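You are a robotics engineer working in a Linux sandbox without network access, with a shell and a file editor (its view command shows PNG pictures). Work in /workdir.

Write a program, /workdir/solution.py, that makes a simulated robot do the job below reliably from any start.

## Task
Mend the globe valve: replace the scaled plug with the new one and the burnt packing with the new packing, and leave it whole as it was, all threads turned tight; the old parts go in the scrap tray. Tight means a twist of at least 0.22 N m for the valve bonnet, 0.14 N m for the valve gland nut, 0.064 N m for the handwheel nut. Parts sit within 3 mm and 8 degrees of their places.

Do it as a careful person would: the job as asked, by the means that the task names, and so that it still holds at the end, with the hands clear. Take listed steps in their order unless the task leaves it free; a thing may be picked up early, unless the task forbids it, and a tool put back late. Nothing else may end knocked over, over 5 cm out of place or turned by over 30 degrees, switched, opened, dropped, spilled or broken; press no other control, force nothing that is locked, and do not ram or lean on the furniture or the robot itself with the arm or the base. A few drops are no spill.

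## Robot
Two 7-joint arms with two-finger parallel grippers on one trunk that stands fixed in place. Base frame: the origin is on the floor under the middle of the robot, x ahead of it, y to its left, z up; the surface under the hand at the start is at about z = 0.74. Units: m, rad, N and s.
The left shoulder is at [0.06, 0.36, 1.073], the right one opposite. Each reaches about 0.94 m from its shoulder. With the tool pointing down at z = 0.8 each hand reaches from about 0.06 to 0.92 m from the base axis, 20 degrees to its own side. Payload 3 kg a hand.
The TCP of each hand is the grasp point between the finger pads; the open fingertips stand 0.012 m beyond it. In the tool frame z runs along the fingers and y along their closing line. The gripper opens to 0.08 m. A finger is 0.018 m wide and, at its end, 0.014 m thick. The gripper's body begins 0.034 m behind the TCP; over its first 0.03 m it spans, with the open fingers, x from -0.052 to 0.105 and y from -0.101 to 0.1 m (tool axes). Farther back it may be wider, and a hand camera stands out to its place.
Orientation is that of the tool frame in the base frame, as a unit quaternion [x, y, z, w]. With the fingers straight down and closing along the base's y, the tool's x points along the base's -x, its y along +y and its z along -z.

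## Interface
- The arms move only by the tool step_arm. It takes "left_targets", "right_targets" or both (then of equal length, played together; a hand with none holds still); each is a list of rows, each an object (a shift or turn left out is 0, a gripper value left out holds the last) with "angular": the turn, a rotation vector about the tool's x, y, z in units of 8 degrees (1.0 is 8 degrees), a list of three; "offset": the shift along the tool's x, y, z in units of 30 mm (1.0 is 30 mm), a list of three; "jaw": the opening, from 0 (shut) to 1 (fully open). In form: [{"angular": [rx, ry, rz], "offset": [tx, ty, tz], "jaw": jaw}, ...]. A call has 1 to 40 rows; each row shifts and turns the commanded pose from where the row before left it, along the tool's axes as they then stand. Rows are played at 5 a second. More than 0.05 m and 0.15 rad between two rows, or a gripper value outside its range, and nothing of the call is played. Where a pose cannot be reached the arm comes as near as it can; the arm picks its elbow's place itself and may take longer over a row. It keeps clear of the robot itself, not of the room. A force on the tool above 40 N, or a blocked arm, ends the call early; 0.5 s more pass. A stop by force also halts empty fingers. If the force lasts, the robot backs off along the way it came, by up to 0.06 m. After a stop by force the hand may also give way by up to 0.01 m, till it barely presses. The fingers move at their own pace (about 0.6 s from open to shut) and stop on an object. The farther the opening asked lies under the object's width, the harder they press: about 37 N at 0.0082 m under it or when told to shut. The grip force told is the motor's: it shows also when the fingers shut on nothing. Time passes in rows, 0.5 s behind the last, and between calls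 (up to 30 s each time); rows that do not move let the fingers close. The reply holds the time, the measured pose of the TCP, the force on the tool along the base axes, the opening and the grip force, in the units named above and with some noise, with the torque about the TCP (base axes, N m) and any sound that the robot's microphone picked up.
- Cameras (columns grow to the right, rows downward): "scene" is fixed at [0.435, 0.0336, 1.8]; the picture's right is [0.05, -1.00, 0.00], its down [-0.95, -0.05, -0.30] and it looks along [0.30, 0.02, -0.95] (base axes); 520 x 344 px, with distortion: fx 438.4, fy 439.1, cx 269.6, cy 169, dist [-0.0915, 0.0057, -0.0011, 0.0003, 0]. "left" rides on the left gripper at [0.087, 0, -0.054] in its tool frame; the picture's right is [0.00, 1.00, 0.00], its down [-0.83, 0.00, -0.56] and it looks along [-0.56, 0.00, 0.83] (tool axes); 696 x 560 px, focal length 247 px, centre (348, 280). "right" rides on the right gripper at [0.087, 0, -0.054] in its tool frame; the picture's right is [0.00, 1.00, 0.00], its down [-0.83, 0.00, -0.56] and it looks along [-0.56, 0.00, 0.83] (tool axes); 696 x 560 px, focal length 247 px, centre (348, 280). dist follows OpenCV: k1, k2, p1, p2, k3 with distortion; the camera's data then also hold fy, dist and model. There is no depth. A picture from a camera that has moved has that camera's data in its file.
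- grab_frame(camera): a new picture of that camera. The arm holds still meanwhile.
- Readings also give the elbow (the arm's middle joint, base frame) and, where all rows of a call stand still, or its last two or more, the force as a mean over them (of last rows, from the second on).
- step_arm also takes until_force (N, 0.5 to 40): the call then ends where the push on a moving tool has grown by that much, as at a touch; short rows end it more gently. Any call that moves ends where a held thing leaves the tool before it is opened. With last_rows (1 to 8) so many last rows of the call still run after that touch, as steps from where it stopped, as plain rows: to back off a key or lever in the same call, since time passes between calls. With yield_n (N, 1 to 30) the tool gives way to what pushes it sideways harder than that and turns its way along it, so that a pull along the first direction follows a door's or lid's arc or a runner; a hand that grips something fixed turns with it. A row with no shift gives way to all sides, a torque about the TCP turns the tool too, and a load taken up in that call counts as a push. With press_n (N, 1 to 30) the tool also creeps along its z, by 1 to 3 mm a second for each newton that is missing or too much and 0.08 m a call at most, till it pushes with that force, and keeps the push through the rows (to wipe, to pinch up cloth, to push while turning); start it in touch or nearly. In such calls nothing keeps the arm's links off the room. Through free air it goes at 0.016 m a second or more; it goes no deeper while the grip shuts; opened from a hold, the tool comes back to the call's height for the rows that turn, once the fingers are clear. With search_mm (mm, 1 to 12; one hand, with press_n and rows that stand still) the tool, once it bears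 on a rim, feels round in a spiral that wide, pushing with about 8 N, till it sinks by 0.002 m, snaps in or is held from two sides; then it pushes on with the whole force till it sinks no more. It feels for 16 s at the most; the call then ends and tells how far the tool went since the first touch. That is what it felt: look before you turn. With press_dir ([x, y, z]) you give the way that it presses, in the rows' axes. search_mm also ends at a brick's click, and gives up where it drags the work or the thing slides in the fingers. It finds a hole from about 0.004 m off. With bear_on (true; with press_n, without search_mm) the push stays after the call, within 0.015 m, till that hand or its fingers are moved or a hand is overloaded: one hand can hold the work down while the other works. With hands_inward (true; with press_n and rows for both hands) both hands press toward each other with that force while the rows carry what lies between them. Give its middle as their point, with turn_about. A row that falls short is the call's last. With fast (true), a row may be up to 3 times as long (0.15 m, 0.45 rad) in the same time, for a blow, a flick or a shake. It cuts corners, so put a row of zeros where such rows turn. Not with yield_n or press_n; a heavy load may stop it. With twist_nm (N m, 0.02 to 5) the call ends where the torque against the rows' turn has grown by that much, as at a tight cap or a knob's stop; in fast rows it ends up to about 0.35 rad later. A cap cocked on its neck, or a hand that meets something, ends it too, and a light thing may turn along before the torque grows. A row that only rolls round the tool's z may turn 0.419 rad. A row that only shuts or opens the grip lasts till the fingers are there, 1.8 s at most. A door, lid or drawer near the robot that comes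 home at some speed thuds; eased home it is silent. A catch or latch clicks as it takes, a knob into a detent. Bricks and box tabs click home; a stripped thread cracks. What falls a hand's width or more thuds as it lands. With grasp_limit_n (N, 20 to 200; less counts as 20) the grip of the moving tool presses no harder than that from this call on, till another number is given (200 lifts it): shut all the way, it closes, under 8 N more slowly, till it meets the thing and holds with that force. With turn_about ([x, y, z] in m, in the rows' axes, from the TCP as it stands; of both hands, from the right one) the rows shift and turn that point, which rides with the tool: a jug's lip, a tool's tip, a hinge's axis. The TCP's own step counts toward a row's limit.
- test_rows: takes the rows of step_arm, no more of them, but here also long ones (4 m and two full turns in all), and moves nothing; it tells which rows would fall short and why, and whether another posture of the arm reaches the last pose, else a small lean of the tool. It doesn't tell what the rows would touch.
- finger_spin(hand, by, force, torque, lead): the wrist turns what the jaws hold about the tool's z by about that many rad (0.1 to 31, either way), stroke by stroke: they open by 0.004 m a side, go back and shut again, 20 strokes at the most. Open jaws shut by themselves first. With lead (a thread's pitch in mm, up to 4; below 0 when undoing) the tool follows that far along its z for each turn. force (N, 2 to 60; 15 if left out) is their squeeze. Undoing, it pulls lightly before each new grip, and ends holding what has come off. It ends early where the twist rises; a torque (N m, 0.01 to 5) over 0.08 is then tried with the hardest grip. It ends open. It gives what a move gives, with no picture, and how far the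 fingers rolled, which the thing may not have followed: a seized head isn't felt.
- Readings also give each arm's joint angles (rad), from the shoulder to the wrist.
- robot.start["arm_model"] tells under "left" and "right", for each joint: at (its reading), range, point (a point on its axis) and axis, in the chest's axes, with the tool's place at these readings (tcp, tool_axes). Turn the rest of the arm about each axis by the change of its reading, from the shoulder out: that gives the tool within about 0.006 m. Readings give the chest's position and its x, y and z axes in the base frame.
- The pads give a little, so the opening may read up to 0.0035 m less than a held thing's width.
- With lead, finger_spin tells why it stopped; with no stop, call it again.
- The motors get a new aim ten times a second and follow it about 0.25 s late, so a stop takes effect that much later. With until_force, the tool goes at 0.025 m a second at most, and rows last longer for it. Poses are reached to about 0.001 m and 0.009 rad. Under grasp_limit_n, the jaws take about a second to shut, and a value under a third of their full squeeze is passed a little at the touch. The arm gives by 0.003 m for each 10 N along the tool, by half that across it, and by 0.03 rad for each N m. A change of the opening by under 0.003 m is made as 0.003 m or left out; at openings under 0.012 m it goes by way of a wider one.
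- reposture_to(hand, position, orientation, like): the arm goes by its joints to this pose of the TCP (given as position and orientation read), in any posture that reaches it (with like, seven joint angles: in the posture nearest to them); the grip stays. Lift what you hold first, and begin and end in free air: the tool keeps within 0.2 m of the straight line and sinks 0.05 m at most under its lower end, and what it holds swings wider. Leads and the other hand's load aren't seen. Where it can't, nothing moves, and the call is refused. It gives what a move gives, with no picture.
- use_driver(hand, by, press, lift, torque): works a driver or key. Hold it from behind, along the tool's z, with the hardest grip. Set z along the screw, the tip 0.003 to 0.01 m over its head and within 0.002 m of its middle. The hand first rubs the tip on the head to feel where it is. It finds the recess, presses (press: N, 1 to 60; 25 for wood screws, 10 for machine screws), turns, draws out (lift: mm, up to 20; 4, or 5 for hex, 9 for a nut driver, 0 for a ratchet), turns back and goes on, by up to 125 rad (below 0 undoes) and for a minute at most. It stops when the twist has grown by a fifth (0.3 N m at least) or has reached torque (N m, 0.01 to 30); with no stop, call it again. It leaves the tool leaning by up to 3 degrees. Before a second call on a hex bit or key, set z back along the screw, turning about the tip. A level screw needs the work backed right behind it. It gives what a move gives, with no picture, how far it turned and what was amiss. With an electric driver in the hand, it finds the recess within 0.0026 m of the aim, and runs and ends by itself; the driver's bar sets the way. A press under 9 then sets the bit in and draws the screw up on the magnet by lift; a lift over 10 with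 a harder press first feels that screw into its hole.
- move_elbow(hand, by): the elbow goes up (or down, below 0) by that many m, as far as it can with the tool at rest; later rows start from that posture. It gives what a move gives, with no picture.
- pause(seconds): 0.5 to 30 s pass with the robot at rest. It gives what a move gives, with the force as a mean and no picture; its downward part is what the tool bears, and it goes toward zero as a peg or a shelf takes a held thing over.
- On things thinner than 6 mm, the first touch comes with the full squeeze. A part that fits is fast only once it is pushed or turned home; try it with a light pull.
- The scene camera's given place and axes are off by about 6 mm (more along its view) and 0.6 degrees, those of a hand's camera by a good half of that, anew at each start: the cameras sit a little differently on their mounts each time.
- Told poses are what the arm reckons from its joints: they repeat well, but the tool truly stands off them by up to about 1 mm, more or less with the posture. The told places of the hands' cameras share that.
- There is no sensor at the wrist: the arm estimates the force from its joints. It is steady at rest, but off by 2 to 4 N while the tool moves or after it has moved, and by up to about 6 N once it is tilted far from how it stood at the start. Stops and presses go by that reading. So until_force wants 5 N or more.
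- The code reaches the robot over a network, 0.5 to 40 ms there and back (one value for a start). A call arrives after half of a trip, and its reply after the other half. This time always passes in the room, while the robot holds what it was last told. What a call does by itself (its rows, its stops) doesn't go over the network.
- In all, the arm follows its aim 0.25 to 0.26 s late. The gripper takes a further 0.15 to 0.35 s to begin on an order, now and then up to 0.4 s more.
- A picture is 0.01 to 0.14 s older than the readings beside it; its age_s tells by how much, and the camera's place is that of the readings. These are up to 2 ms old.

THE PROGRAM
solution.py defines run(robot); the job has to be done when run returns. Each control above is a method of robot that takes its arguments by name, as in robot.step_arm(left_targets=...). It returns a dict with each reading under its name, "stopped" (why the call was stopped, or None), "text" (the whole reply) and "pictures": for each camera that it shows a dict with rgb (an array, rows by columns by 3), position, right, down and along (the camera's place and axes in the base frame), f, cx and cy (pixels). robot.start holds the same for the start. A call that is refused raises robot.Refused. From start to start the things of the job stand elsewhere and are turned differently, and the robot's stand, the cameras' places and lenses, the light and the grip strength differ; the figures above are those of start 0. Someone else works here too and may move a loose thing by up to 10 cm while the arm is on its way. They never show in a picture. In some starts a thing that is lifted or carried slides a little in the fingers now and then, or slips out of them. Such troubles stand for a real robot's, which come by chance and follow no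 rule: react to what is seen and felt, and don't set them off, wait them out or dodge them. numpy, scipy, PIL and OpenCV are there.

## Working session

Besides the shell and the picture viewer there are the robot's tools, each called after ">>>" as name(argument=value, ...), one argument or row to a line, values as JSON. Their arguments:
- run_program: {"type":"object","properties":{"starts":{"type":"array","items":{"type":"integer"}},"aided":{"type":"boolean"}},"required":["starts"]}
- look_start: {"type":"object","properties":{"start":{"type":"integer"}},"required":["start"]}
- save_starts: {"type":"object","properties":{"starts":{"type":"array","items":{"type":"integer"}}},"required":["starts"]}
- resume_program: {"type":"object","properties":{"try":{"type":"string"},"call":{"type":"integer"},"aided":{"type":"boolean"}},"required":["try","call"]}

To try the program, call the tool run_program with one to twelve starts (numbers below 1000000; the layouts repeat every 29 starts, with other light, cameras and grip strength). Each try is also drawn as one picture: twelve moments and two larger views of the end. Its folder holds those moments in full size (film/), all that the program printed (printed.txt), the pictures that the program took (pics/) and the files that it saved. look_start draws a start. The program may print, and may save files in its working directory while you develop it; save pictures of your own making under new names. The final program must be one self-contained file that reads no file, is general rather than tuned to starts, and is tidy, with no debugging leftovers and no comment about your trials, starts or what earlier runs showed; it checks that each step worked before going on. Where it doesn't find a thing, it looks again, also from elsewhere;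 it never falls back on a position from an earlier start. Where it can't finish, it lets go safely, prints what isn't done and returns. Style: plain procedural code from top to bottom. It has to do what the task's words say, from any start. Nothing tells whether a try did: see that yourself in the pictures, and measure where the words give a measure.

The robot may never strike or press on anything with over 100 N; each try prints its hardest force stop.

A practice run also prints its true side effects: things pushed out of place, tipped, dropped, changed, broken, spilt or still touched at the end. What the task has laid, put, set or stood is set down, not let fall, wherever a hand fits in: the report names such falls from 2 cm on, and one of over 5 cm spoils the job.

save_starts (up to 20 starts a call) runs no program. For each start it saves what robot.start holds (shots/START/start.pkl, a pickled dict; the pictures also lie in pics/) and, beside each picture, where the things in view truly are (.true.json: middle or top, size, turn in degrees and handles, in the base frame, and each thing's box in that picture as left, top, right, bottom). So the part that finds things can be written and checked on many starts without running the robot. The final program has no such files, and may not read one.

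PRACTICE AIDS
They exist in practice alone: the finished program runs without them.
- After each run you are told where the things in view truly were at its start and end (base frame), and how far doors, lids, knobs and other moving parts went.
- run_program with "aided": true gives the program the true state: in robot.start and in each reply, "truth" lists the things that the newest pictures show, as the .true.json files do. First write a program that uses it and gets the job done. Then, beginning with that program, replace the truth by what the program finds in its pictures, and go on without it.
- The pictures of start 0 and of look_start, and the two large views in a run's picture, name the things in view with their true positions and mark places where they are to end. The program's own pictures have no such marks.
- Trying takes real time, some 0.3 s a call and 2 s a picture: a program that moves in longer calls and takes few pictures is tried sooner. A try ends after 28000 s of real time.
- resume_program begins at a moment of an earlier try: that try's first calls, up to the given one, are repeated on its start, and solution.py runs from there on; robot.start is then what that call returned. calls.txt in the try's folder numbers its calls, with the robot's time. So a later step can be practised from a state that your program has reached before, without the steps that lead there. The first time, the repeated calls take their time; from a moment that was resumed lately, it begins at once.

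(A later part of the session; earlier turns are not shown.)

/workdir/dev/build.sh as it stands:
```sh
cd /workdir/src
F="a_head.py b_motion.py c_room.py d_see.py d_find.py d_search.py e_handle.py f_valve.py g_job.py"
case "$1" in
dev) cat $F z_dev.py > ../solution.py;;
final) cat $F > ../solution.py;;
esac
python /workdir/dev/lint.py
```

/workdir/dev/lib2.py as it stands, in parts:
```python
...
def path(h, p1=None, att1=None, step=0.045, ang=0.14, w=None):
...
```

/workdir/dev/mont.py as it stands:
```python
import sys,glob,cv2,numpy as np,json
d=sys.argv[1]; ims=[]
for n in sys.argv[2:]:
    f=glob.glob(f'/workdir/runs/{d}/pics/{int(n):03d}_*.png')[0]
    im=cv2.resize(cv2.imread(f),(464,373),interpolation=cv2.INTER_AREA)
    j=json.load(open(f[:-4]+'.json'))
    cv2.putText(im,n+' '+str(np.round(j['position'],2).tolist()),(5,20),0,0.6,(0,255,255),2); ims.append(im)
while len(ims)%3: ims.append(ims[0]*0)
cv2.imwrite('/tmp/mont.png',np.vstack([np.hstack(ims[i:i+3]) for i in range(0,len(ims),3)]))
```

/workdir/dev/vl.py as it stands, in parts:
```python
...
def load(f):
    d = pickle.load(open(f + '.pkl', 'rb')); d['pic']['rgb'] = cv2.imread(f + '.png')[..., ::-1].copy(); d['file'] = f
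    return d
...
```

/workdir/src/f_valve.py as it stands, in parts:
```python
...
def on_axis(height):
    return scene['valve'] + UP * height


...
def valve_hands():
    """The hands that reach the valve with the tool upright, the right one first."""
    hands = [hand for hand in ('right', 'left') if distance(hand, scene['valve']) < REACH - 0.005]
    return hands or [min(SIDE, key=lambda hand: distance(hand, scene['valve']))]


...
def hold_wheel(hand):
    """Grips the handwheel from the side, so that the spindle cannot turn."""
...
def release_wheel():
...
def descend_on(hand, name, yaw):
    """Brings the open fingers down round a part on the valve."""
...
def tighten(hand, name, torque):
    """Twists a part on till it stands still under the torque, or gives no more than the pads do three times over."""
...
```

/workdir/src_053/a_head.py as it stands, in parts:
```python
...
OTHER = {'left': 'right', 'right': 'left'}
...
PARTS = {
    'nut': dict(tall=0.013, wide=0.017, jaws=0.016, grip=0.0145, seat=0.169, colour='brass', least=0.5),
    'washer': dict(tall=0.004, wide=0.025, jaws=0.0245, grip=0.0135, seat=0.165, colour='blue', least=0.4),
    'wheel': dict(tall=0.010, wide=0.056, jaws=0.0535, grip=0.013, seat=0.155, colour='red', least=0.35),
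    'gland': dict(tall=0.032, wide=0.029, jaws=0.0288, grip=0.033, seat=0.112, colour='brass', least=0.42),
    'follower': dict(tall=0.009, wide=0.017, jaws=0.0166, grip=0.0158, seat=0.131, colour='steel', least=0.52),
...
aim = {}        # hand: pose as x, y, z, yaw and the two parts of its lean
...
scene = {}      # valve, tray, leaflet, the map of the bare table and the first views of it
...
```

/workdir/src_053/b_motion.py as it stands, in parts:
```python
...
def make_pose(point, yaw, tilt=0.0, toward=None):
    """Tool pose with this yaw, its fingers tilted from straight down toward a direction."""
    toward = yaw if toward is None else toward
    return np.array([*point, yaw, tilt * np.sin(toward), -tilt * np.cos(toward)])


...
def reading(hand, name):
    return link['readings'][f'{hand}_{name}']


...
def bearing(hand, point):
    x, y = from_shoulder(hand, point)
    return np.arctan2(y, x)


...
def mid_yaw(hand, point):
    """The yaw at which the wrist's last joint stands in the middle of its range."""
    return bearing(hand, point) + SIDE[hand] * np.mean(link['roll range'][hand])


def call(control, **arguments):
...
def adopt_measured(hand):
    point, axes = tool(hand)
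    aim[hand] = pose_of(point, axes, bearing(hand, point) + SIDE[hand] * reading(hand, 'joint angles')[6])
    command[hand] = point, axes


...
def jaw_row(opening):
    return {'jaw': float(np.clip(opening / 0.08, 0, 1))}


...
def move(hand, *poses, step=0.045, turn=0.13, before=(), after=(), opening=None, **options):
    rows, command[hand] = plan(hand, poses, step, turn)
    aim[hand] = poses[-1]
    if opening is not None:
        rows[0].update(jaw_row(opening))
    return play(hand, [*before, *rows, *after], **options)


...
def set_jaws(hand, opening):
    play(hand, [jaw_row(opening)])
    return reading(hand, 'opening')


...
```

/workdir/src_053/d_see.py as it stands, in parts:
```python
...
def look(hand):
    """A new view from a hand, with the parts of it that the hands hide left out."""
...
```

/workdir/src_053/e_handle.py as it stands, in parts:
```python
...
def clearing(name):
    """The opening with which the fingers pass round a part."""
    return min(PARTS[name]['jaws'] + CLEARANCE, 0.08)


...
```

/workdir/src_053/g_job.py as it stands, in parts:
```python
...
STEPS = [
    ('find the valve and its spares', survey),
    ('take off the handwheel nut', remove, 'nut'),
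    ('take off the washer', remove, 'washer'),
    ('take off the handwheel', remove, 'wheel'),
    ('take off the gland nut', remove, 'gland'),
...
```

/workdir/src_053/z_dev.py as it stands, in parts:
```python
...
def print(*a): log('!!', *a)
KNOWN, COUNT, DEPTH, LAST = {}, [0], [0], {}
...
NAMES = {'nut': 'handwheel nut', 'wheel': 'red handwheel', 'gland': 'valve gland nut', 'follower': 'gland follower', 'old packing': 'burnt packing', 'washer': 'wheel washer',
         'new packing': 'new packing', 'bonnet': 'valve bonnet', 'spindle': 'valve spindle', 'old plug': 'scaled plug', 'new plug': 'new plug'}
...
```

>>> resume_program(
  try="047_start81",
  call=646,
  aided=true,
)

```text
start 81: the program ran to its end; ended at 1113 s after 66 calls; force stops 0; side effects: none; picture: runs/055_start81/film.png
truly, at the start (base frame, m): new plug middle [0.733, 0.137, 0.765], turned -2.0 degrees; new packing middle [0.789, 0.139, 0.745], turned 153.0 degrees; red handwheel middle [0.685, 0.03, 0.9], turned -90.0 degrees; wheel washer middle [0.685, 0.03, 0.907], turned -90.0 degrees; valve bonnet middle [0.685, 0.03, 0.836], turned -90.0 degrees; valve gland nut middle [0.685, 0.03, 0.868], turned -90.0 degrees; handwheel nut middle [0.685, 0.03, 0.916], turned -90.0 degrees; globe scrap top [0.667, -0.183, 0.744], turned -112.0 degrees; valve spares board middle [0.665, 0.27, 0.75], turned -95.0 degrees; scrap tray middle [0.667, -0.183, 0.751], turned -112.0 degrees; globe valve body middle [0.685, 0.03, 0.781], turned -90.0 degrees
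truly, at the end (base frame, m): valve spindle middle [0.684, 0.031, 0.87], turned -90.0 degrees; red handwheel middle [0.685, 0.031, 0.9], turned -91.0 degrees; wheel washer middle [0.685, 0.032, 0.907], turned -77.0 degrees; valve bonnet middle [0.685, 0.031, 0.836], turned -7.0 degrees; valve gland nut middle [0.685, 0.031, 0.868], turned 143.0 degrees; handwheel nut middle [0.684, 0.031, 0.916], turned -73.0 degrees; scaled plug middle [0.661, -0.203, 0.769], turned -107.0 degrees; burnt packing middle [0.674, -0.165, 0.749], turned 6.0 degrees; globe scrap top [0.667, -0.183, 0.744], turned -112.0 degrees; yellow duster middle [0.468, -0.695, 0.759], its own corners [[0.572, -0.774, 0.756], [0.505, -0.677, 0.743], [0.465, -0.539, 0.741], [0.385, -0.783, 0.741]], 35% lying open
squared {'spindle': -87.0, 'wheel': -88.0, 'nut': 176.0, 'gland': 143.0, 'bonnet': -7.0}
held {'spindle': -87.0, 'wheel': -88.0, 'nut': 176.0, 'gland': 143.0, 'bonnet': -7.0}
-0.07 ['fingers rolled: -0.332', 'stopped: the twist at the wrist rose to the torque asked for'] {'spindle': -84.0, 'wheel': -88.0, 'nut': -171.0, 'gland': 143.0, 'bonnet': -7.0}
-0.09 ['fingers rolled: -0.593'] {'spindle': -81.0, 'wheel': -88.0, 'nut': -133.0, 'gland': 143.0, 'bonnet': -7.0}
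-0.12 ['fingers rolled: -0.593'] {'spindle': -81.0, 'wheel': -88.0, 'nut': -98.0, 'gland': 143.0, 'bonnet': -7.0}
-0.2 ['fingers rolled: -0.593'] {'spindle': -81.0, 'wheel': -88.0, 'nut': -64.0, 'gland': 143.0, 'bonnet': -7.0}
```

```bash
cd /workdir && cat > dev/nutprobe.py <<'E'
def probe():
    hand = valve_hands()[0]
    def angles():
        look(hand)
        s, w, n = (KNOWN[NAMES[k]].get('yaw') for k in ('spindle', 'wheel', 'nut'))
        return int(s), int(w), int((n - s) % 360)
    hold_wheel(OTHER[hand])
    descend_on(hand, 'nut', mid_yaw(hand, scene['valve']))
    set_jaws(hand, 0)
    call('pause', seconds=1); m0 = reading(hand, 'moment')[2]
    out = [angles()]
    for k in range(16):
        move(hand, make_pose(aim[hand][:3], aim[hand][3] + 0.04))
        call('pause', seconds=2)
        out.append((round(reading(hand, 'moment')[2] - m0, 2), *angles()[::2]))
    builtins.print(*out)
STEPS[-1] = ('probe', probe)
E
echo '{"resume":"047_start81","step":19,"extra":"nutprobe.py"}' > dev/cfg.json; sh dev/build.sh dev >/dev/null
```

```text
(no output)
```

>>> resume_program(
  try="047_start81",
  call=646,
  aided=true,
)

```text
start 81: the program ran to its end; ended at 1140 s after 116 calls; force stops 0; side effects: none; picture: runs/056_start81/film.png
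truly, at the start (base frame, m): new plug middle [0.733, 0.137, 0.765], turned -2.0 degrees; new packing middle [0.789, 0.139, 0.745], turned 153.0 degrees; red handwheel middle [0.685, 0.03, 0.9], turned -90.0 degrees; wheel washer middle [0.685, 0.03, 0.907], turned -90.0 degrees; valve bonnet middle [0.685, 0.03, 0.836], turned -90.0 degrees; valve gland nut middle [0.685, 0.03, 0.868], turned -90.0 degrees; handwheel nut middle [0.685, 0.03, 0.916], turned -90.0 degrees; globe scrap top [0.667, -0.183, 0.744], turned -112.0 degrees; valve spares board middle [0.665, 0.27, 0.75], turned -95.0 degrees; scrap tray middle [0.667, -0.183, 0.751], turned -112.0 degrees; globe valve body middle [0.685, 0.03, 0.781], turned -90.0 degrees
truly, at the end (base frame, m): valve spindle middle [0.685, 0.03, 0.87], turned -83.0 degrees; red handwheel middle [0.685, 0.03, 0.9], turned -89.0 degrees; wheel washer middle [0.684, 0.03, 0.907], turned -75.0 degrees; valve bonnet middle [0.685, 0.031, 0.836], turned -7.0 degrees; valve gland nut middle [0.685, 0.031, 0.868], turned 143.0 degrees; handwheel nut middle [0.685, 0.03, 0.916], turned -157.0 degrees; scaled plug middle [0.661, -0.203, 0.769], turned -107.0 degrees; burnt packing middle [0.674, -0.165, 0.749], turned 6.0 degrees; globe scrap top [0.667, -0.183, 0.744], turned -112.0 degrees; yellow duster middle [0.468, -0.695, 0.759], its own corners [[0.572, -0.774, 0.756], [0.505, -0.677, 0.743], [0.465, -0.539, 0.741], [0.385, -0.783, 0.741]], 35% lying open
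(-93, -89, 263) (0.09, -91, 263) (0.14, -89, 263) (0.12, -87, 263) (0.03, -85, 263) (0.06, -82, 263) (-0.06, -81, 263) (-0.01, -81, 265) (-0.09, -81, 267) (0.0, -81, 269) (-0.05, -81, 272) (-0.11, -81, 274) (-0.11, -81, 276) (-0.05, -81, 278) (0.11, -81, 280) (-0.01, -81, 283) (-0.03, -81, 285)
```

```bash
cd /workdir && echo '{"resume":"047_start81","step":19,"skip":[19],"extra":"nutprobe.py"}' > dev/cfg.json; sed -i 's/^STEPS\[-1\].*/STEPS[-1] = ("probe", probe)/' dev/nutprobe.py; sh dev/build.sh dev >/dev/null
```

```text
(no output)
```

>>> resume_program(
  try="047_start81",
  call=646,
  aided=true,
)

```text
start 81: the program ran to its end; ended at 1124 s after 101 calls; force stops 0; side effects: none; picture: runs/057_start81/film.png
truly, at the start (base frame, m): new plug middle [0.733, 0.137, 0.765], turned -2.0 degrees; new packing middle [0.789, 0.139, 0.745], turned 153.0 degrees; red handwheel middle [0.685, 0.03, 0.9], turned -90.0 degrees; wheel washer middle [0.685, 0.03, 0.907], turned -90.0 degrees; valve bonnet middle [0.685, 0.03, 0.836], turned -90.0 degrees; valve gland nut middle [0.685, 0.03, 0.868], turned -90.0 degrees; handwheel nut middle [0.685, 0.03, 0.916], turned -90.0 degrees; globe scrap top [0.667, -0.183, 0.744], turned -112.0 degrees; valve spares board middle [0.665, 0.27, 0.75], turned -95.0 degrees; scrap tray middle [0.667, -0.183, 0.751], turned -112.0 degrees; globe valve body middle [0.685, 0.03, 0.781], turned -90.0 degrees
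truly, at the end (base frame, m): valve spindle middle [0.685, 0.031, 0.87], turned -103.0 degrees; red handwheel middle [0.685, 0.031, 0.9], turned -103.0 degrees; wheel washer middle [0.686, 0.031, 0.907], turned -65.0 degrees; valve bonnet middle [0.685, 0.031, 0.836], turned -7.0 degrees; valve gland nut middle [0.685, 0.031, 0.868], turned 143.0 degrees; handwheel nut middle [0.685, 0.031, 0.916], turned -164.0 degrees; scaled plug middle [0.661, -0.203, 0.769], turned -107.0 degrees; burnt packing middle [0.674, -0.165, 0.749], turned 6.0 degrees; globe scrap top [0.667, -0.183, 0.744], turned -112.0 degrees; yellow duster middle [0.468, -0.695, 0.759], its own corners [[0.572, -0.774, 0.756], [0.505, -0.677, 0.743], [0.465, -0.539, 0.741], [0.385, -0.783, 0.741]], 35% lying open
(-99, -102, 263) (0.0, -96, 263) (-0.06, -95, 264) (-0.14, -95, 266) (0.01, -95, 268) (0.1, -105, 281) (0.1, -103, 281) (0.02, -101, 281) (0.0, -98, 281) (-0.04, -98, 283) (-0.07, -98, 286) (0.01, -97, 287) (0.01, -97, 289) (0.12, -97, 291) (0.03, -97, 294) (0.04, -97, 296) (-0.07, -97, 299)
```

```bash
cd /workdir && cat > dev/nutprobe.py <<'E'
def probe():
    hand = valve_hands()[0]
    def rel():
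        look(hand)
        s, n = (KNOWN[NAMES[k]].get('yaw') for k in ('spindle', 'nut'))
        return int((n - s) % 360)
    def grip():
        hold_wheel(OTHER[hand]); descend_on(hand, 'nut', mid_yaw(hand, scene['valve']))
    def back():
        move(hand, make_pose(on_axis(PARTS['nut']['seat'] + PARTS['nut']['grip']), mid_yaw(hand, scene['valve'])), turn=0.4, before=[jaw_row(0.03)], fast=True)
    grip()
    for wiggle in (0, 1):
        for T in (0.075, 0.10, 0.13, 0.17):
            back(); tighten(hand, 'nut', 0.13); a = rel()
            if wiggle:
                release_wheel()
                ahead = bearing(hand, scene['valve'])
                descend_on(hand, 'wheel', ahead)
                move(hand, *[make_pose(aim[hand][:3], ahead + x) for x in (0.3, -0.14, 0.0)], turn=0.04, before=[jaw_row(0)], after=[{}, {}, jaw_row(clearing('wheel'))])
                grip()
            back(); b = rel()
            r = call('finger_spin', hand=hand, by=-0.7, force=30, torque=T); adopt_measured(hand)
            builtins.print('turned' if wiggle else 'fresh', T, 'reached' if 'torque asked' in r['text'] else 'NOT reached', a, b, rel())
STEPS[-1] = ('probe', probe)
E
echo '{"resume":"047_start81","step":19,"skip":[19],"extra":"nutprobe.py"}' > dev/cfg.json; sh dev/build.sh dev >/dev/null
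```

```text
(no output)
```

>>> resume_program(
  try="047_start81",
  call=646,
  aided=true,
)

```text
start 81: the program ran to its end; ended at 1587 s after 290 calls; force stops 0; side effects: none; picture: runs/058_start81/film.png
truly, at the start (base frame, m): new plug middle [0.733, 0.137, 0.765], turned -2.0 degrees; new packing middle [0.789, 0.139, 0.745], turned 153.0 degrees; red handwheel middle [0.685, 0.03, 0.9], turned -90.0 degrees; wheel washer middle [0.685, 0.03, 0.907], turned -90.0 degrees; valve bonnet middle [0.685, 0.03, 0.836], turned -90.0 degrees; valve gland nut middle [0.685, 0.03, 0.868], turned -90.0 degrees; handwheel nut middle [0.685, 0.03, 0.916], turned -90.0 degrees; globe scrap top [0.667, -0.183, 0.744], turned -112.0 degrees; valve spares board middle [0.665, 0.27, 0.75], turned -95.0 degrees; scrap tray middle [0.667, -0.183, 0.751], turned -112.0 degrees; globe valve body middle [0.685, 0.03, 0.781], turned -90.0 degrees
truly, at the end (base frame, m): valve spindle middle [0.685, 0.031, 0.87], turned -103.0 degrees; red handwheel middle [0.685, 0.031, 0.9], turned -109.0 degrees; wheel washer middle [0.685, 0.031, 0.907], turned -95.0 degrees; valve bonnet middle [0.685, 0.031, 0.836], turned -7.0 degrees; valve gland nut middle [0.685, 0.031, 0.868], turned 143.0 degrees; handwheel nut middle [0.685, 0.031, 0.916], turned -167.0 degrees; scaled plug middle [0.661, -0.203, 0.769], turned -107.0 degrees; burnt packing middle [0.674, -0.165, 0.749], turned 6.0 degrees; globe scrap top [0.667, -0.183, 0.744], turned -112.0 degrees; yellow duster middle [0.468, -0.695, 0.759], its own corners [[0.572, -0.774, 0.756], [0.505, -0.677, 0.743], [0.465, -0.539, 0.741], [0.385, -0.783, 0.741]], 35% lying open
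fresh 0.075 reached 263 263 271
fresh 0.1 reached 263 263 273
fresh 0.13 NOT reached 263 263 291
fresh 0.17 NOT reached 263 263 291
turned 0.075 reached 263 263 273
turned 0.1 reached 263 263 275
turned 0.13 NOT reached 263 263 295
turned 0.17 NOT reached 263 263 296
```

```bash
cd /workdir && echo '{}' > dev/cfg.json && rm -rf src_059 && cp -r src src_059 && sh dev/build.sh final && cp solution.py final_059.py && diff final_054.py solution.py
```

```text
unused set()
lines 1879 long []
1680c1680
<     for _ in range(4):
---
>     for allowed in np.radians([3, 3, 4, 5]):
1685c1685
<         if abs(turn) < np.radians(4):
---
>         if abs(turn) < allowed:
1688c1688
<         poses = [make_pose(aim[hand][:3], ahead + turn + past) for past in (np.copysign(0.07, turn), 0.0)]
---
>         poses = [make_pose(aim[hand][:3], ahead + turn + past) for past in (np.copysign(0.14, turn), 0.0)]
```

>>> run_program(
  starts=[1029,1030,1031,1032,1034,1035,1036,1037,1038,1039,1041,1076],
  aided=false,
)

```text
start 1029: the program ran to its end; ended at 1063 s after 635 calls; force stops 0; side effects: none; picture: runs/059_start1029/film.png
truly, at the start (base frame, m): new plug middle [0.726, 0.152, 0.765], turned 87.0 degrees; new packing middle [0.71, 0.199, 0.745], turned 65.0 degrees; red handwheel middle [0.635, 0.08, 0.9], turned -90.0 degrees; wheel washer middle [0.635, 0.08, 0.907], turned -90.0 degrees; valve bonnet middle [0.635, 0.08, 0.836], turned -90.0 degrees; valve gland nut middle [0.635, 0.08, 0.868], turned -90.0 degrees; handwheel nut middle [0.635, 0.08, 0.916], turned -90.0 degrees; globe scrap top [0.6, -0.125, 0.744], turned -72.0 degrees; globe valve body middle [0.635, 0.08, 0.781], turned -90.0 degrees; valve spares board middle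 [0.639, 0.368, 0.75], turned -75.0 degrees
truly, at the end (base frame, m): valve spindle middle [0.636, 0.08, 0.87], turned -91.0 degrees; red handwheel middle [0.635, 0.08, 0.9], turned -91.0 degrees; wheel washer middle [0.635, 0.08, 0.907], turned -88.0 degrees; valve bonnet middle [0.635, 0.08, 0.836], turned 9.0 degrees; valve gland nut middle [0.635, 0.08, 0.868], turned 90.0 degrees; handwheel nut middle [0.636, 0.08, 0.916], turned -62.0 degrees; scaled plug middle [0.61, -0.142, 0.769], turned -107.0 degrees; burnt packing middle [0.597, -0.105, 0.749], turned 44.0 degrees; globe scrap top [0.6, -0.125, 0.744], turned -72.0 degrees; yellow duster middle [0.418, -0.645, 0.759], its own corners [[0.521, -0.725, 0.756], [0.454, -0.627, 0.743], [0.415, -0.489, 0.741], [0.335, -0.734, 0.741]], 35% lying open
The valve is mended.

start 1030: the program ran to its end; ended at 1148 s after 660 calls; force stops 0; side effects: none; picture: runs/059_start1030/film.png
truly, at the start (base frame, m): new plug middle [0.686, 0.215, 0.774], turned -44.0 degrees; new packing middle [0.734, 0.065, 0.745], turned 39.0 degrees; red handwheel middle [0.635, -0.02, 0.9], turned -90.0 degrees; wheel washer middle [0.635, -0.02, 0.907], turned -90.0 degrees; valve bonnet middle [0.635, -0.02, 0.836], turned -90.0 degrees; valve gland nut middle [0.635, -0.02, 0.868], turned -90.0 degrees; handwheel nut middle [0.635, -0.02, 0.916], turned -90.0 degrees; globe scrap top [0.621, -0.26, 0.744], turned -86.0 degrees; scrap tray middle [0.621, -0.26, 0.751], turned -86.0 degrees; valve spares board middle [0.651, 0.237, 0.75], turned -94.0 degrees; globe valve body middle [0.635, -0.02, 0.781], turned -90.0 degrees
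truly, at the end (base frame, m): valve spindle middle [0.636, -0.02, 0.87], turned -91.0 degrees; red handwheel middle [0.636, -0.02, 0.9], turned -91.0 degrees; wheel washer middle [0.636, -0.02, 0.907], turned -93.0 degrees; valve bonnet middle [0.636, -0.02, 0.836], turned 64.0 degrees; valve gland nut middle [0.636, -0.02, 0.868], turned 54.0 degrees; handwheel nut middle [0.636, -0.02, 0.916], turned 160.0 degrees; scaled plug middle [0.621, -0.279, 0.769], turned -113.0 degrees; burnt packing middle [0.619, -0.241, 0.749], turned 93.0 degrees; globe scrap top [0.621, -0.26, 0.744], turned -86.0 degrees; yellow duster middle [0.418, -0.745, 0.759], its own corners [[0.521, -0.825, 0.756], [0.454, -0.727, 0.743], [0.415, -0.589, 0.741], [0.335, -0.834, 0.741]], 35% lying open
Setback while trying to take off the gland nut: the gland slipped in the fingers.
The valve is mended.

start 1031: the program ran to its end; ended at 1139 s after 720 calls; force stops 0; side effects: none; picture: runs/059_start1031/film.png
truly, at the start (base frame, m): new plug middle [0.772, 0.203, 0.765], turned 63.0 degrees; new packing middle [0.573, 0.277, 0.754], turned -62.0 degrees; red handwheel middle [0.635, 0.08, 0.9], turned -90.0 degrees; wheel washer middle [0.635, 0.08, 0.907], turned -90.0 degrees; valve bonnet middle [0.635, 0.08, 0.836], turned -90.0 degrees; valve gland nut middle [0.635, 0.08, 0.868], turned -90.0 degrees; handwheel nut middle [0.635, 0.08, 0.916], turned -90.0 degrees; globe scrap top [0.604, -0.205, 0.744], turned -62.0 degrees; valve spares board middle [0.631, 0.318, 0.75], turned -84.0 degrees; scrap tray middle [0.604, -0.205, 0.751], turned -62.0 degrees
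truly, at the end (base frame, m): valve spindle middle [0.635, 0.08, 0.87], turned -90.0 degrees; red handwheel middle [0.635, 0.08, 0.9], turned -90.0 degrees; wheel washer middle [0.635, 0.08, 0.907], turned -87.0 degrees; valve bonnet middle [0.634, 0.08, 0.836], turned 5.0 degrees; valve gland nut middle [0.634, 0.08, 0.868], turned 92.0 degrees; handwheel nut middle [0.635, 0.08, 0.916], turned -73.0 degrees; scaled plug middle [0.614, -0.222, 0.769], turned -113.0 degrees; burnt packing middle [0.595, -0.187, 0.749], turned -75.0 degrees; globe scrap top [0.604, -0.205, 0.744], turned -62.0 degrees; yellow duster middle [0.418, -0.645, 0.759], its own corners [[0.521, -0.725, 0.756], [0.454, -0.627, 0.743], [0.415, -0.489, 0.741], [0.335, -0.734, 0.741]], 35% lying open
Setback while trying to fit the gland follower: the follower has moved.
Setback while trying to fit the gland follower: the follower is not where it was.
The valve is mended.

start 1032: the program ran to its end; ended at 1106 s after 667 calls; force stops 0; side effects: none; picture: runs/059_start1032/film.png
truly, at the start (base frame, m): new plug middle [0.813, 0.214, 0.774], turned 110.0 degrees; new packing middle [0.588, -0.042, 0.745], turned 144.0 degrees; red handwheel middle [0.685, -0.12, 0.9], turned -90.0 degrees; wheel washer middle [0.685, -0.12, 0.907], turned -90.0 degrees; valve bonnet middle [0.685, -0.12, 0.836], turned -90.0 degrees; valve gland nut middle [0.685, -0.12, 0.868], turned -90.0 degrees; handwheel nut middle [0.685, -0.12, 0.916], turned -90.0 degrees; globe scrap top [0.683, -0.322, 0.744], turned -67.0 degrees; scrap tray middle [0.683, -0.322, 0.751], turned -67.0 degrees; globe valve body middle [0.685, -0.12, 0.781], turned -90.0 degrees; valve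 spares board middle [0.723, 0.167, 0.75], turned -84.0 degrees
truly, at the end (base frame, m): valve spindle middle [0.685, -0.119, 0.87], turned -95.0 degrees; red handwheel middle [0.685, -0.119, 0.9], turned -89.0 degrees; wheel washer middle [0.685, -0.119, 0.907], turned -97.0 degrees; valve bonnet middle [0.685, -0.12, 0.836], turned 74.0 degrees; valve gland nut middle [0.685, -0.12, 0.868], turned 74.0 degrees; handwheel nut middle [0.685, -0.119, 0.916], turned -77.0 degrees; scaled plug middle [0.692, -0.341, 0.769], turned -110.0 degrees; burnt packing middle [0.675, -0.303, 0.749], turned 6.0 degrees; globe scrap top [0.683, -0.322, 0.744], turned -67.0 degrees
Setback while trying to take off the gland nut: the gland slipped in the fingers.
The valve is mended.

start 1034: the program ran to its end; ended at 1258 s after 776 calls; force stops 0; side effects: none; picture: runs/059_start1034/film.png
truly, at the start (base frame, m): new plug middle [0.752, 0.045, 0.765], turned -112.0 degrees; new packing middle [0.471, 0.004, 0.745], turned -41.0 degrees; valve spindle middle [0.635, -0.07, 0.87], turned -90.0 degrees; red handwheel middle [0.635, -0.07, 0.9], turned -90.0 degrees; wheel washer middle [0.635, -0.07, 0.907], turned -90.0 degrees; valve bonnet middle [0.635, -0.07, 0.836], turned -90.0 degrees; valve gland nut middle [0.635, -0.07, 0.868], turned -90.0 degrees; handwheel nut middle [0.635, -0.07, 0.916], turned -90.0 degrees; globe scrap top [0.651, -0.315, 0.744], turned -80.0 degrees; valve spares board middle [0.623, 0.214, 0.75], turned -105.0 degrees; scrap tray middle [0.651, -0.315, 0.751], turned -80.0 degrees; globe valve body middle [0.635, -0.07, 0.781], turned -90.0 degrees; globe valve leaflet middle [0.883, -0.068, 0.873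], turned -91.0 degrees
truly, at the end (base frame, m): valve spindle middle [0.634, -0.07, 0.87], turned -90.0 degrees; red handwheel middle [0.633, -0.07, 0.9], turned -90.0 degrees; wheel washer middle [0.634, -0.071, 0.907], turned -82.0 degrees; valve bonnet middle [0.633, -0.07, 0.836], turned -6.0 degrees; valve gland nut middle [0.633, -0.07, 0.868], turned 86.0 degrees; handwheel nut middle [0.633, -0.07, 0.916], turned 82.0 degrees; scaled plug middle [0.656, -0.335, 0.769], turned -113.0 degrees; burnt packing middle [0.648, -0.296, 0.749], turned -90.0 degrees; globe scrap top [0.651, -0.315, 0.744], turned -80.0 degrees; yellow duster middle [0.418, -0.795, 0.759], its own corners [[0.522, -0.874, 0.756], [0.455, -0.777, 0.743], [0.415, -0.639, 0.741], [0.335, -0.883, 0.741]], 35% lying open
Setback while trying to fit the new plug: the new plug slipped in the fingers.
Setback while trying to fit the gland follower: the fingers shut to 0.0 mm, which is not the follower.
Setback while trying to tighten the handwheel nut: the nut slipped in the fingers.
Setback while trying to tighten the handwheel nut: the nut has moved.
Setback while trying to tighten the handwheel nut: the nut slipped in the fingers.
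The valve is mended.

start 1035: the program ran to its end; ended at 1311 s after 1040 calls; force stops 0; side effects: globe packing on the floor; picture: runs/059_start1035/film.png
truly, at the start (base frame, m): new plug middle [0.758, 0.151, 0.765], turned -65.0 degrees; new packing middle [0.793, 0.376, 0.749], turned -24.0 degrees; valve spindle middle [0.685, 0.03, 0.87], turned -90.0 degrees; red handwheel middle [0.685, 0.03, 0.9], turned -90.0 degrees; wheel washer middle [0.685, 0.03, 0.907], turned -90.0 degrees; valve bonnet middle [0.685, 0.03, 0.836], turned -90.0 degrees; valve gland nut middle [0.685, 0.03, 0.868], turned -90.0 degrees; handwheel nut middle [0.685, 0.03, 0.916], turned -90.0 degrees; globe scrap top [0.704, -0.181, 0.744], turned -88.0 degrees; valve spares board middle [0.696, 0.316, 0.75], turned -119.0 degrees; globe valve body middle [0.685, 0.03, 0.781], turned -90.0 degrees
truly, at the end (base frame, m): valve spindle middle [0.683, 0.03, 0.87], turned -58.0 degrees; gland follower middle [0.536, -0.15, 0.744], turned -97.0 degrees; red handwheel middle [0.555, 0.09, 0.745], turned -94.0 degrees; wheel washer middle [0.555, -0.07, 0.742], turned -91.0 degrees; valve bonnet middle [0.684, 0.03, 0.842], turned -5.0 degrees; valve gland nut middle [0.475, -0.011, 0.756], turned -28.0 degrees; handwheel nut middle [0.554, 0.009, 0.746], turned -6.0 degrees; scaled plug middle [0.705, -0.202, 0.769], turned -108.0 degrees; burnt packing middle [0.705, -0.163, 0.749], turned 7.0 degrees; globe scrap top [0.704, -0.181, 0.744], turned -88.0 degrees; yellow duster middle [0.468, -0.695, 0.759], its own corners [[0.572, -0.774, 0.756], [0.505, -0.677, 0.743], [0.465, -0.539, 0.741], [0.385, -0.783, 0.741]], 35% lying open
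Setback while trying to fit the new packing: the new packing slipped in the fingers.
The new packing is nowhere to be seen.
Setback while trying to fit the new packing: the new packing has not been found.
Setback while trying to fit the new packing: the new packing is not where it was.
The new packing is nowhere to be seen.
Setback while trying to fit the new packing: the new packing has not been found.
The new packing is nowhere to be seen.
Setback while trying to fit the new packing: the new packing has not been found.
Not done: fit the new packing; fit the gland follower; tighten the gland nut and, through it, the bonnet; fit the handwheel; fit the washer; tighten the handwheel nut; turn the handwheel to where it stood; have both old parts in the tray.

start 1036: the program ran to its end; ended at 1106 s after 660 calls; force stops 0; side effects: none; picture: runs/059_start1036/film.png
truly, at the start (base frame, m): new plug middle [0.757, 0.224, 0.765], turned -112.0 degrees; new packing middle [0.725, 0.106, 0.754], turned -102.0 degrees; valve spindle middle [0.635, -0.12, 0.87], turned -90.0 degrees; red handwheel middle [0.635, -0.12, 0.9], turned -90.0 degrees; wheel washer middle [0.635, -0.12, 0.907], turned -90.0 degrees; valve bonnet middle [0.635, -0.12, 0.836], turned -90.0 degrees; valve gland nut middle [0.635, -0.12, 0.868], turned -90.0 degrees; handwheel nut middle [0.635, -0.12, 0.916], turned -90.0 degrees; globe scrap top [0.66, -0.32, 0.744], turned -82.0 degrees; scrap tray middle [0.66, -0.32, 0.751], turned -82.0 degrees; valve spares board middle [0.634, 0.137, 0.75], turned -87.0 degrees; globe valve body middle [0.635, -0.12, 0.781], turned -90.0 degrees; globe valve leaflet middle [0.886, -0.129, 0.873], turned -84.0 degrees
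truly, at the end (base frame, m): valve spindle middle [0.634, -0.12, 0.87], turned -90.0 degrees; red handwheel middle [0.634, -0.12, 0.9], turned -90.0 degrees; wheel washer middle [0.635, -0.12, 0.907], turned -80.0 degrees; valve bonnet middle [0.634, -0.12, 0.836], turned -15.0 degrees; valve gland nut middle [0.634, -0.12, 0.868], turned 86.0 degrees; handwheel nut middle [0.634, -0.12, 0.916], turned -56.0 degrees; scaled plug middle [0.663, -0.34, 0.769], turned -111.0 degrees; burnt packing middle [0.655, -0.3, 0.749], turned -94.0 degrees; globe scrap top [0.66, -0.32, 0.744], turned -82.0 degrees
Setback while trying to fit the new packing: something is in the way of the fingers at the new packing.
The valve is mended.

start 1037: the program ran to its end; ended at 1044 s after 627 calls; force stops 0; side effects: none; picture: runs/059_start1037/film.png
truly, at the start (base frame, m): new plug middle [0.696, 0.06, 0.765], turned -164.0 degrees; new packing middle [0.679, 0.112, 0.754], turned -38.0 degrees; red handwheel middle [0.635, -0.07, 0.9], turned -90.0 degrees; wheel washer middle [0.635, -0.07, 0.907], turned -90.0 degrees; valve bonnet middle [0.635, -0.07, 0.836], turned -90.0 degrees; valve gland nut middle [0.635, -0.07, 0.868], turned -90.0 degrees; handwheel nut middle [0.635, -0.07, 0.916], turned -90.0 degrees; globe scrap top [0.623, -0.298, 0.744], turned -80.0 degrees; scrap tray middle [0.623, -0.298, 0.751], turned -80.0 degrees; valve spares board middle [0.645, 0.17, 0.75], turned -90.0 degrees; globe valve body middle [0.635, -0.07, 0.781], turned -90.0 degrees
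truly, at the end (base frame, m): valve spindle middle [0.634, -0.07, 0.87], turned -89.0 degrees; red handwheel middle [0.634, -0.07, 0.9], turned -89.0 degrees; wheel washer middle [0.634, -0.07, 0.907], turned 17.0 degrees; valve bonnet middle [0.635, -0.07, 0.836], turned -2.0 degrees; valve gland nut middle [0.635, -0.07, 0.868], turned 117.0 degrees; handwheel nut middle [0.634, -0.07, 0.916], turned -75.0 degrees; scaled plug middle [0.63, -0.317, 0.769], turned -113.0 degrees; burnt packing middle [0.621, -0.276, 0.749], turned -91.0 degrees; globe scrap top [0.624, -0.298, 0.744], turned -80.0 degrees; yellow duster middle [0.418, -0.795, 0.759], its own corners [[0.522, -0.874, 0.756], [0.455, -0.777, 0.743], [0.415, -0.639, 0.741], [0.335, -0.883, 0.741]], 35% lying open
The valve is mended.

start 1038: the program ran to its end; ended at 1065 s after 641 calls; force stops 0; side effects: none; picture: runs/059_start1038/film.png
truly, at the start (base frame, m): new plug middle [0.733, 0.137, 0.765], turned -2.0 degrees; new packing middle [0.789, 0.138, 0.745], turned 153.0 degrees; red handwheel middle [0.685, 0.03, 0.9], turned -90.0 degrees; wheel washer middle [0.685, 0.03, 0.907], turned -90.0 degrees; valve bonnet middle [0.685, 0.03, 0.836], turned -90.0 degrees; valve gland nut middle [0.685, 0.03, 0.868], turned -90.0 degrees; handwheel nut middle [0.685, 0.03, 0.916], turned -90.0 degrees; globe scrap top [0.666, -0.184, 0.744], turned -112.0 degrees; valve spares board middle [0.665, 0.27, 0.75], turned -95.0 degrees; scrap tray middle [0.666, -0.184, 0.751], turned -112.0 degrees
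truly, at the end (base frame, m): valve spindle middle [0.681, 0.028, 0.87], turned -89.0 degrees; red handwheel middle [0.681, 0.028, 0.9], turned -89.0 degrees; wheel washer middle [0.681, 0.027, 0.907], turned -81.0 degrees; valve bonnet middle [0.681, 0.028, 0.836], turned -1.0 degrees; valve gland nut middle [0.681, 0.028, 0.868], turned 87.0 degrees; handwheel nut middle [0.681, 0.028, 0.916], turned 160.0 degrees; scaled plug middle [0.659, -0.202, 0.769], turned -101.0 degrees; burnt packing middle [0.672, -0.165, 0.749], turned 17.0 degrees; globe scrap top [0.666, -0.184, 0.744], turned -112.0 degrees; yellow duster middle [0.468, -0.695, 0.759], its own corners [[0.571, -0.775, 0.756], [0.504, -0.677, 0.743], [0.465, -0.539, 0.741], [0.385, -0.784, 0.741]], 35% lying open
Setback while trying to take off the washer: the washer slipped in the fingers.
The valve is mended.

start 1039: the program ran to its end; ended at 1129 s after 682 calls; force stops 0; side effects: none; picture: runs/059_start1039/film.png
truly, at the start (base frame, m): new plug middle [0.823, 0.229, 0.753], turned 172.0 degrees; new packing middle [0.572, 0.085, 0.745], turned -3.0 degrees; red handwheel middle [0.735, 0.03, 0.9], turned -90.0 degrees; wheel washer middle [0.735, 0.03, 0.907], turned -90.0 degrees; valve bonnet middle [0.735, 0.03, 0.836], turned -90.0 degrees; valve gland nut middle [0.735, 0.03, 0.868], turned -90.0 degrees; handwheel nut middle [0.735, 0.03, 0.916], turned -90.0 degrees; globe scrap top [0.719, -0.182, 0.744], turned -129.0 degrees; scrap tray middle [0.719, -0.182, 0.751], turned -129.0 degrees
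truly, at the end (base frame, m): valve spindle middle [0.733, 0.03, 0.87], turned -94.0 degrees; red handwheel middle [0.733, 0.03, 0.9], turned -92.0 degrees; wheel washer middle [0.733, 0.03, 0.907], turned -92.0 degrees; valve bonnet middle [0.734, 0.03, 0.836], turned -86.0 degrees; valve gland nut middle [0.734, 0.03, 0.868], turned 132.0 degrees; handwheel nut middle [0.733, 0.03, 0.916], turned 155.0 degrees; scaled plug middle [0.706, -0.197, 0.769], turned -105.0 degrees; burnt packing middle [0.73, -0.166, 0.749], turned -81.0 degrees; globe scrap top [0.719, -0.182, 0.744], turned -129.0 degrees; yellow duster middle [0.518, -0.695, 0.759], its own corners [[0.622, -0.774, 0.756], [0.555, -0.677, 0.743], [0.515, -0.539, 0.741], [0.435, -0.783, 0.741]], 35% lying open
Setback while trying to take off the handwheel: the wheel slipped in the fingers.
Setback while trying to fit the spindle and the bonnet: the spindle slipped in the fingers.
The valve is mended.

start 1041: the program ran to its end; ended at 1317 s after 667 calls; force stops 0; side effects: none; picture: runs/059_start1041/film.png
truly, at the start (base frame, m): new plug middle [0.763, 0.191, 0.765], turned -47.0 degrees; new packing middle [0.546, -0.04, 0.745], turned -50.0 degrees; red handwheel middle [0.635, -0.07, 0.9], turned -90.0 degrees; wheel washer middle [0.635, -0.07, 0.907], turned -90.0 degrees; valve bonnet middle [0.635, -0.07, 0.836], turned -90.0 degrees; valve gland nut middle [0.635, -0.07, 0.868], turned -90.0 degrees; handwheel nut middle [0.635, -0.07, 0.916], turned -90.0 degrees; globe scrap top [0.602, -0.317, 0.744], turned -108.0 degrees; scrap tray middle [0.602, -0.317, 0.751], turned -108.0 degrees; globe valve body middle [0.635, -0.07, 0.781], turned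 -90.0 degrees
truly, at the end (base frame, m): valve spindle middle [0.631, -0.07, 0.87], turned -90.0 degrees; red handwheel middle [0.631, -0.07, 0.9], turned -90.0 degrees; wheel washer middle [0.632, -0.07, 0.907], turned -84.0 degrees; valve bonnet middle [0.632, -0.07, 0.836], turned -11.0 degrees; valve gland nut middle [0.632, -0.07, 0.868], turned 82.0 degrees; handwheel nut middle [0.631, -0.07, 0.916], turned 157.0 degrees; scaled plug middle [0.593, -0.336, 0.769], turned -113.0 degrees; burnt packing middle [0.605, -0.299, 0.749], turned 11.0 degrees; globe scrap top [0.602, -0.317, 0.744], turned -108.0 degrees; yellow duster middle [0.418, -0.795, 0.759], its own corners [[0.522, -0.874, 0.756], [0.455, -0.777, 0.743], [0.415, -0.639, 0.741], [0.335, -0.883, 0.741]], 35% lying open
The valve is mended.

start 1076: the program ran to its end; ended at 1304 s after 791 calls; force stops 0; side effects: globe plug worn was dropped, not set down; scaled plug was let fall 16 cm into its place; picture: runs/059_start1076/film.png
truly, at the start (base frame, m): new plug middle [0.679, 0.36, 0.774], turned 156.0 degrees; new packing middle [0.908, 0.369, 0.745], turned 25.0 degrees; red handwheel middle [0.735, 0.08, 0.9], turned -90.0 degrees; wheel washer middle [0.735, 0.08, 0.907], turned -90.0 degrees; valve bonnet middle [0.735, 0.08, 0.836], turned -90.0 degrees; valve gland nut middle [0.735, 0.08, 0.868], turned -90.0 degrees; handwheel nut middle [0.735, 0.08, 0.916], turned -90.0 degrees; globe scrap top [0.745, -0.167, 0.744], turned -54.0 degrees; scrap tray middle [0.745, -0.167, 0.751], turned -54.0 degrees; valve spares board middle [0.727, 0.316, 0.75], turned -95.0 degrees
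truly, at the end (base frame, m): valve spindle middle [0.733, 0.081, 0.87], turned -90.0 degrees; red handwheel middle [0.733, 0.08, 0.9], turned -90.0 degrees; wheel washer middle [0.733, 0.081, 0.907], turned -94.0 degrees; valve bonnet middle [0.733, 0.08, 0.836], turned -1.0 degrees; valve gland nut middle [0.733, 0.08, 0.868], turned 100.0 degrees; handwheel nut middle [0.733, 0.08, 0.916], turned -80.0 degrees; scaled plug middle [0.73, -0.169, 0.754], turned -53.0 degrees; burnt packing middle [0.736, -0.143, 0.749], turned -78.0 degrees; globe scrap top [0.745, -0.167, 0.744], turned -54.0 degrees; yellow duster middle [0.518, -0.645, 0.759], its own corners [[0.622, -0.724, 0.756], [0.555, -0.627, 0.743], [0.515, -0.489, 0.741], [0.435, -0.733, 0.741]], 35% lying open
Setback while trying to scrap the scaled plug: the old plug slipped in the fingers.
Setback while trying to fit the new packing: the new packing has moved.
The valve is mended.
```

```bash
cd /workdir && cat > dev/piclist.py <<'E'
import sys,glob,json,os,numpy as np
d='/workdir/runs/'+sys.argv[1]; a,b=float(sys.argv[2]),float(sys.argv[3])
fs=sorted((f for f in glob.glob(d+'/pics/*.json') if not os.path.basename(f).startswith('000')),key=lambda f:int(os.path.basename(f).split('_')[0]))
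g=[l.split() for l in open(d+'/calls.txt') if 'grab_frame' in l]
for f,l in zip(fs,g):
    if a<=float(l[1])<=b: print(f"call {l[0]} t{l[1]} pic {os.path.basename(f)[:-5]} {np.round(json.load(open(f))['position'],2).tolist()}",end='; ')
E
python dev/piclist.py 059_start1035 660 790; echo; echo; python dev/piclist.py 059_start1076 600 720
```

```text
call 425 t668.2 pic 472_left [0.83, 0.47, 0.81]; call 433 t677.2 pic 481_left [0.69, 0.37, 0.87]; call 445 t691.2 pic 493_right [0.61, -0.02, 1.0]; call 449 t694.3 pic 497_right [0.66, -0.05, 1.0]; call 453 t697.3 pic 501_right [0.61, -0.02, 1.02]; call 476 t727.9 pic 525_left [0.4, 0.33, 1.04]; call 480 t731.1 pic 529_left [0.58, 0.36, 1.04]; call 484 t734.2 pic 533_left [0.55, 0.15, 1.04]; call 488 t737.4 pic 537_left [0.35, 0.08, 1.04]; call 495 t745.0 pic 545_right [0.4, -0.18, 1.04]; call 499 t747.9 pic 549_right [0.57, -0.17, 1.04]; call 507 t757.4 pic 557_left [0.68, 0.37, 0.87]; call 516 t770.1 pic 566_right [0.7, -0.18, 0.87]; call 522 t775.9 pic 572_right [0.68, -0.14, 0.87]; call 530 t785.2 pic 581_left [0.41, 0.29, 1.04]; call 534 t787.6 pic 585_left [0.59, 0.32, 1.04]; 

call 355 t600.0 pic 399_left [0.65, 0.11, 0.99]; call 364 t609.5 pic 408_left [0.51, -0.0, 0.86]; call 374 t623.4 pic 419_right [0.51, -0.1, 0.86]; call 384 t637.0 pic 429_right [0.63, -0.2, 1.02]; call 393 t646.2 pic 438_right [0.65, -0.11, 0.86]; call 402 t655.5 pic 447_left [0.65, 0.11, 1.0]; call 408 t663.3 pic 454_left [0.65, 0.11, 0.99]; call 418 t674.5 pic 464_left [0.53, -0.02, 0.91]; call 424 t680.4 pic 470_left [0.65, 0.11, 0.92]; call 430 t686.8 pic 476_left [0.65, 0.11, 0.93]; call 440 t697.2 pic 487_left [0.42, -0.04, 0.89]; call 450 t713.5 pic 497_right [0.42, -0.07, 0.89]; 
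```

```bash
cd /workdir && sed -n '425,434p' runs/059_start1035/calls.txt | tr '\n' ';'; python dev/mont.py 059_start1035 472 481 529
```

```text
425 668.2 s grab_frame;426 668.9 s test_rows;427 670.6 s step_arm;428 671.5 s step_arm;429 671.5 s test_rows;430 674.3 s step_arm;431 676.2 s step_arm;432 677.2 s pause;433 677.2 s grab_frame;434 679.7 s step_arm;
```

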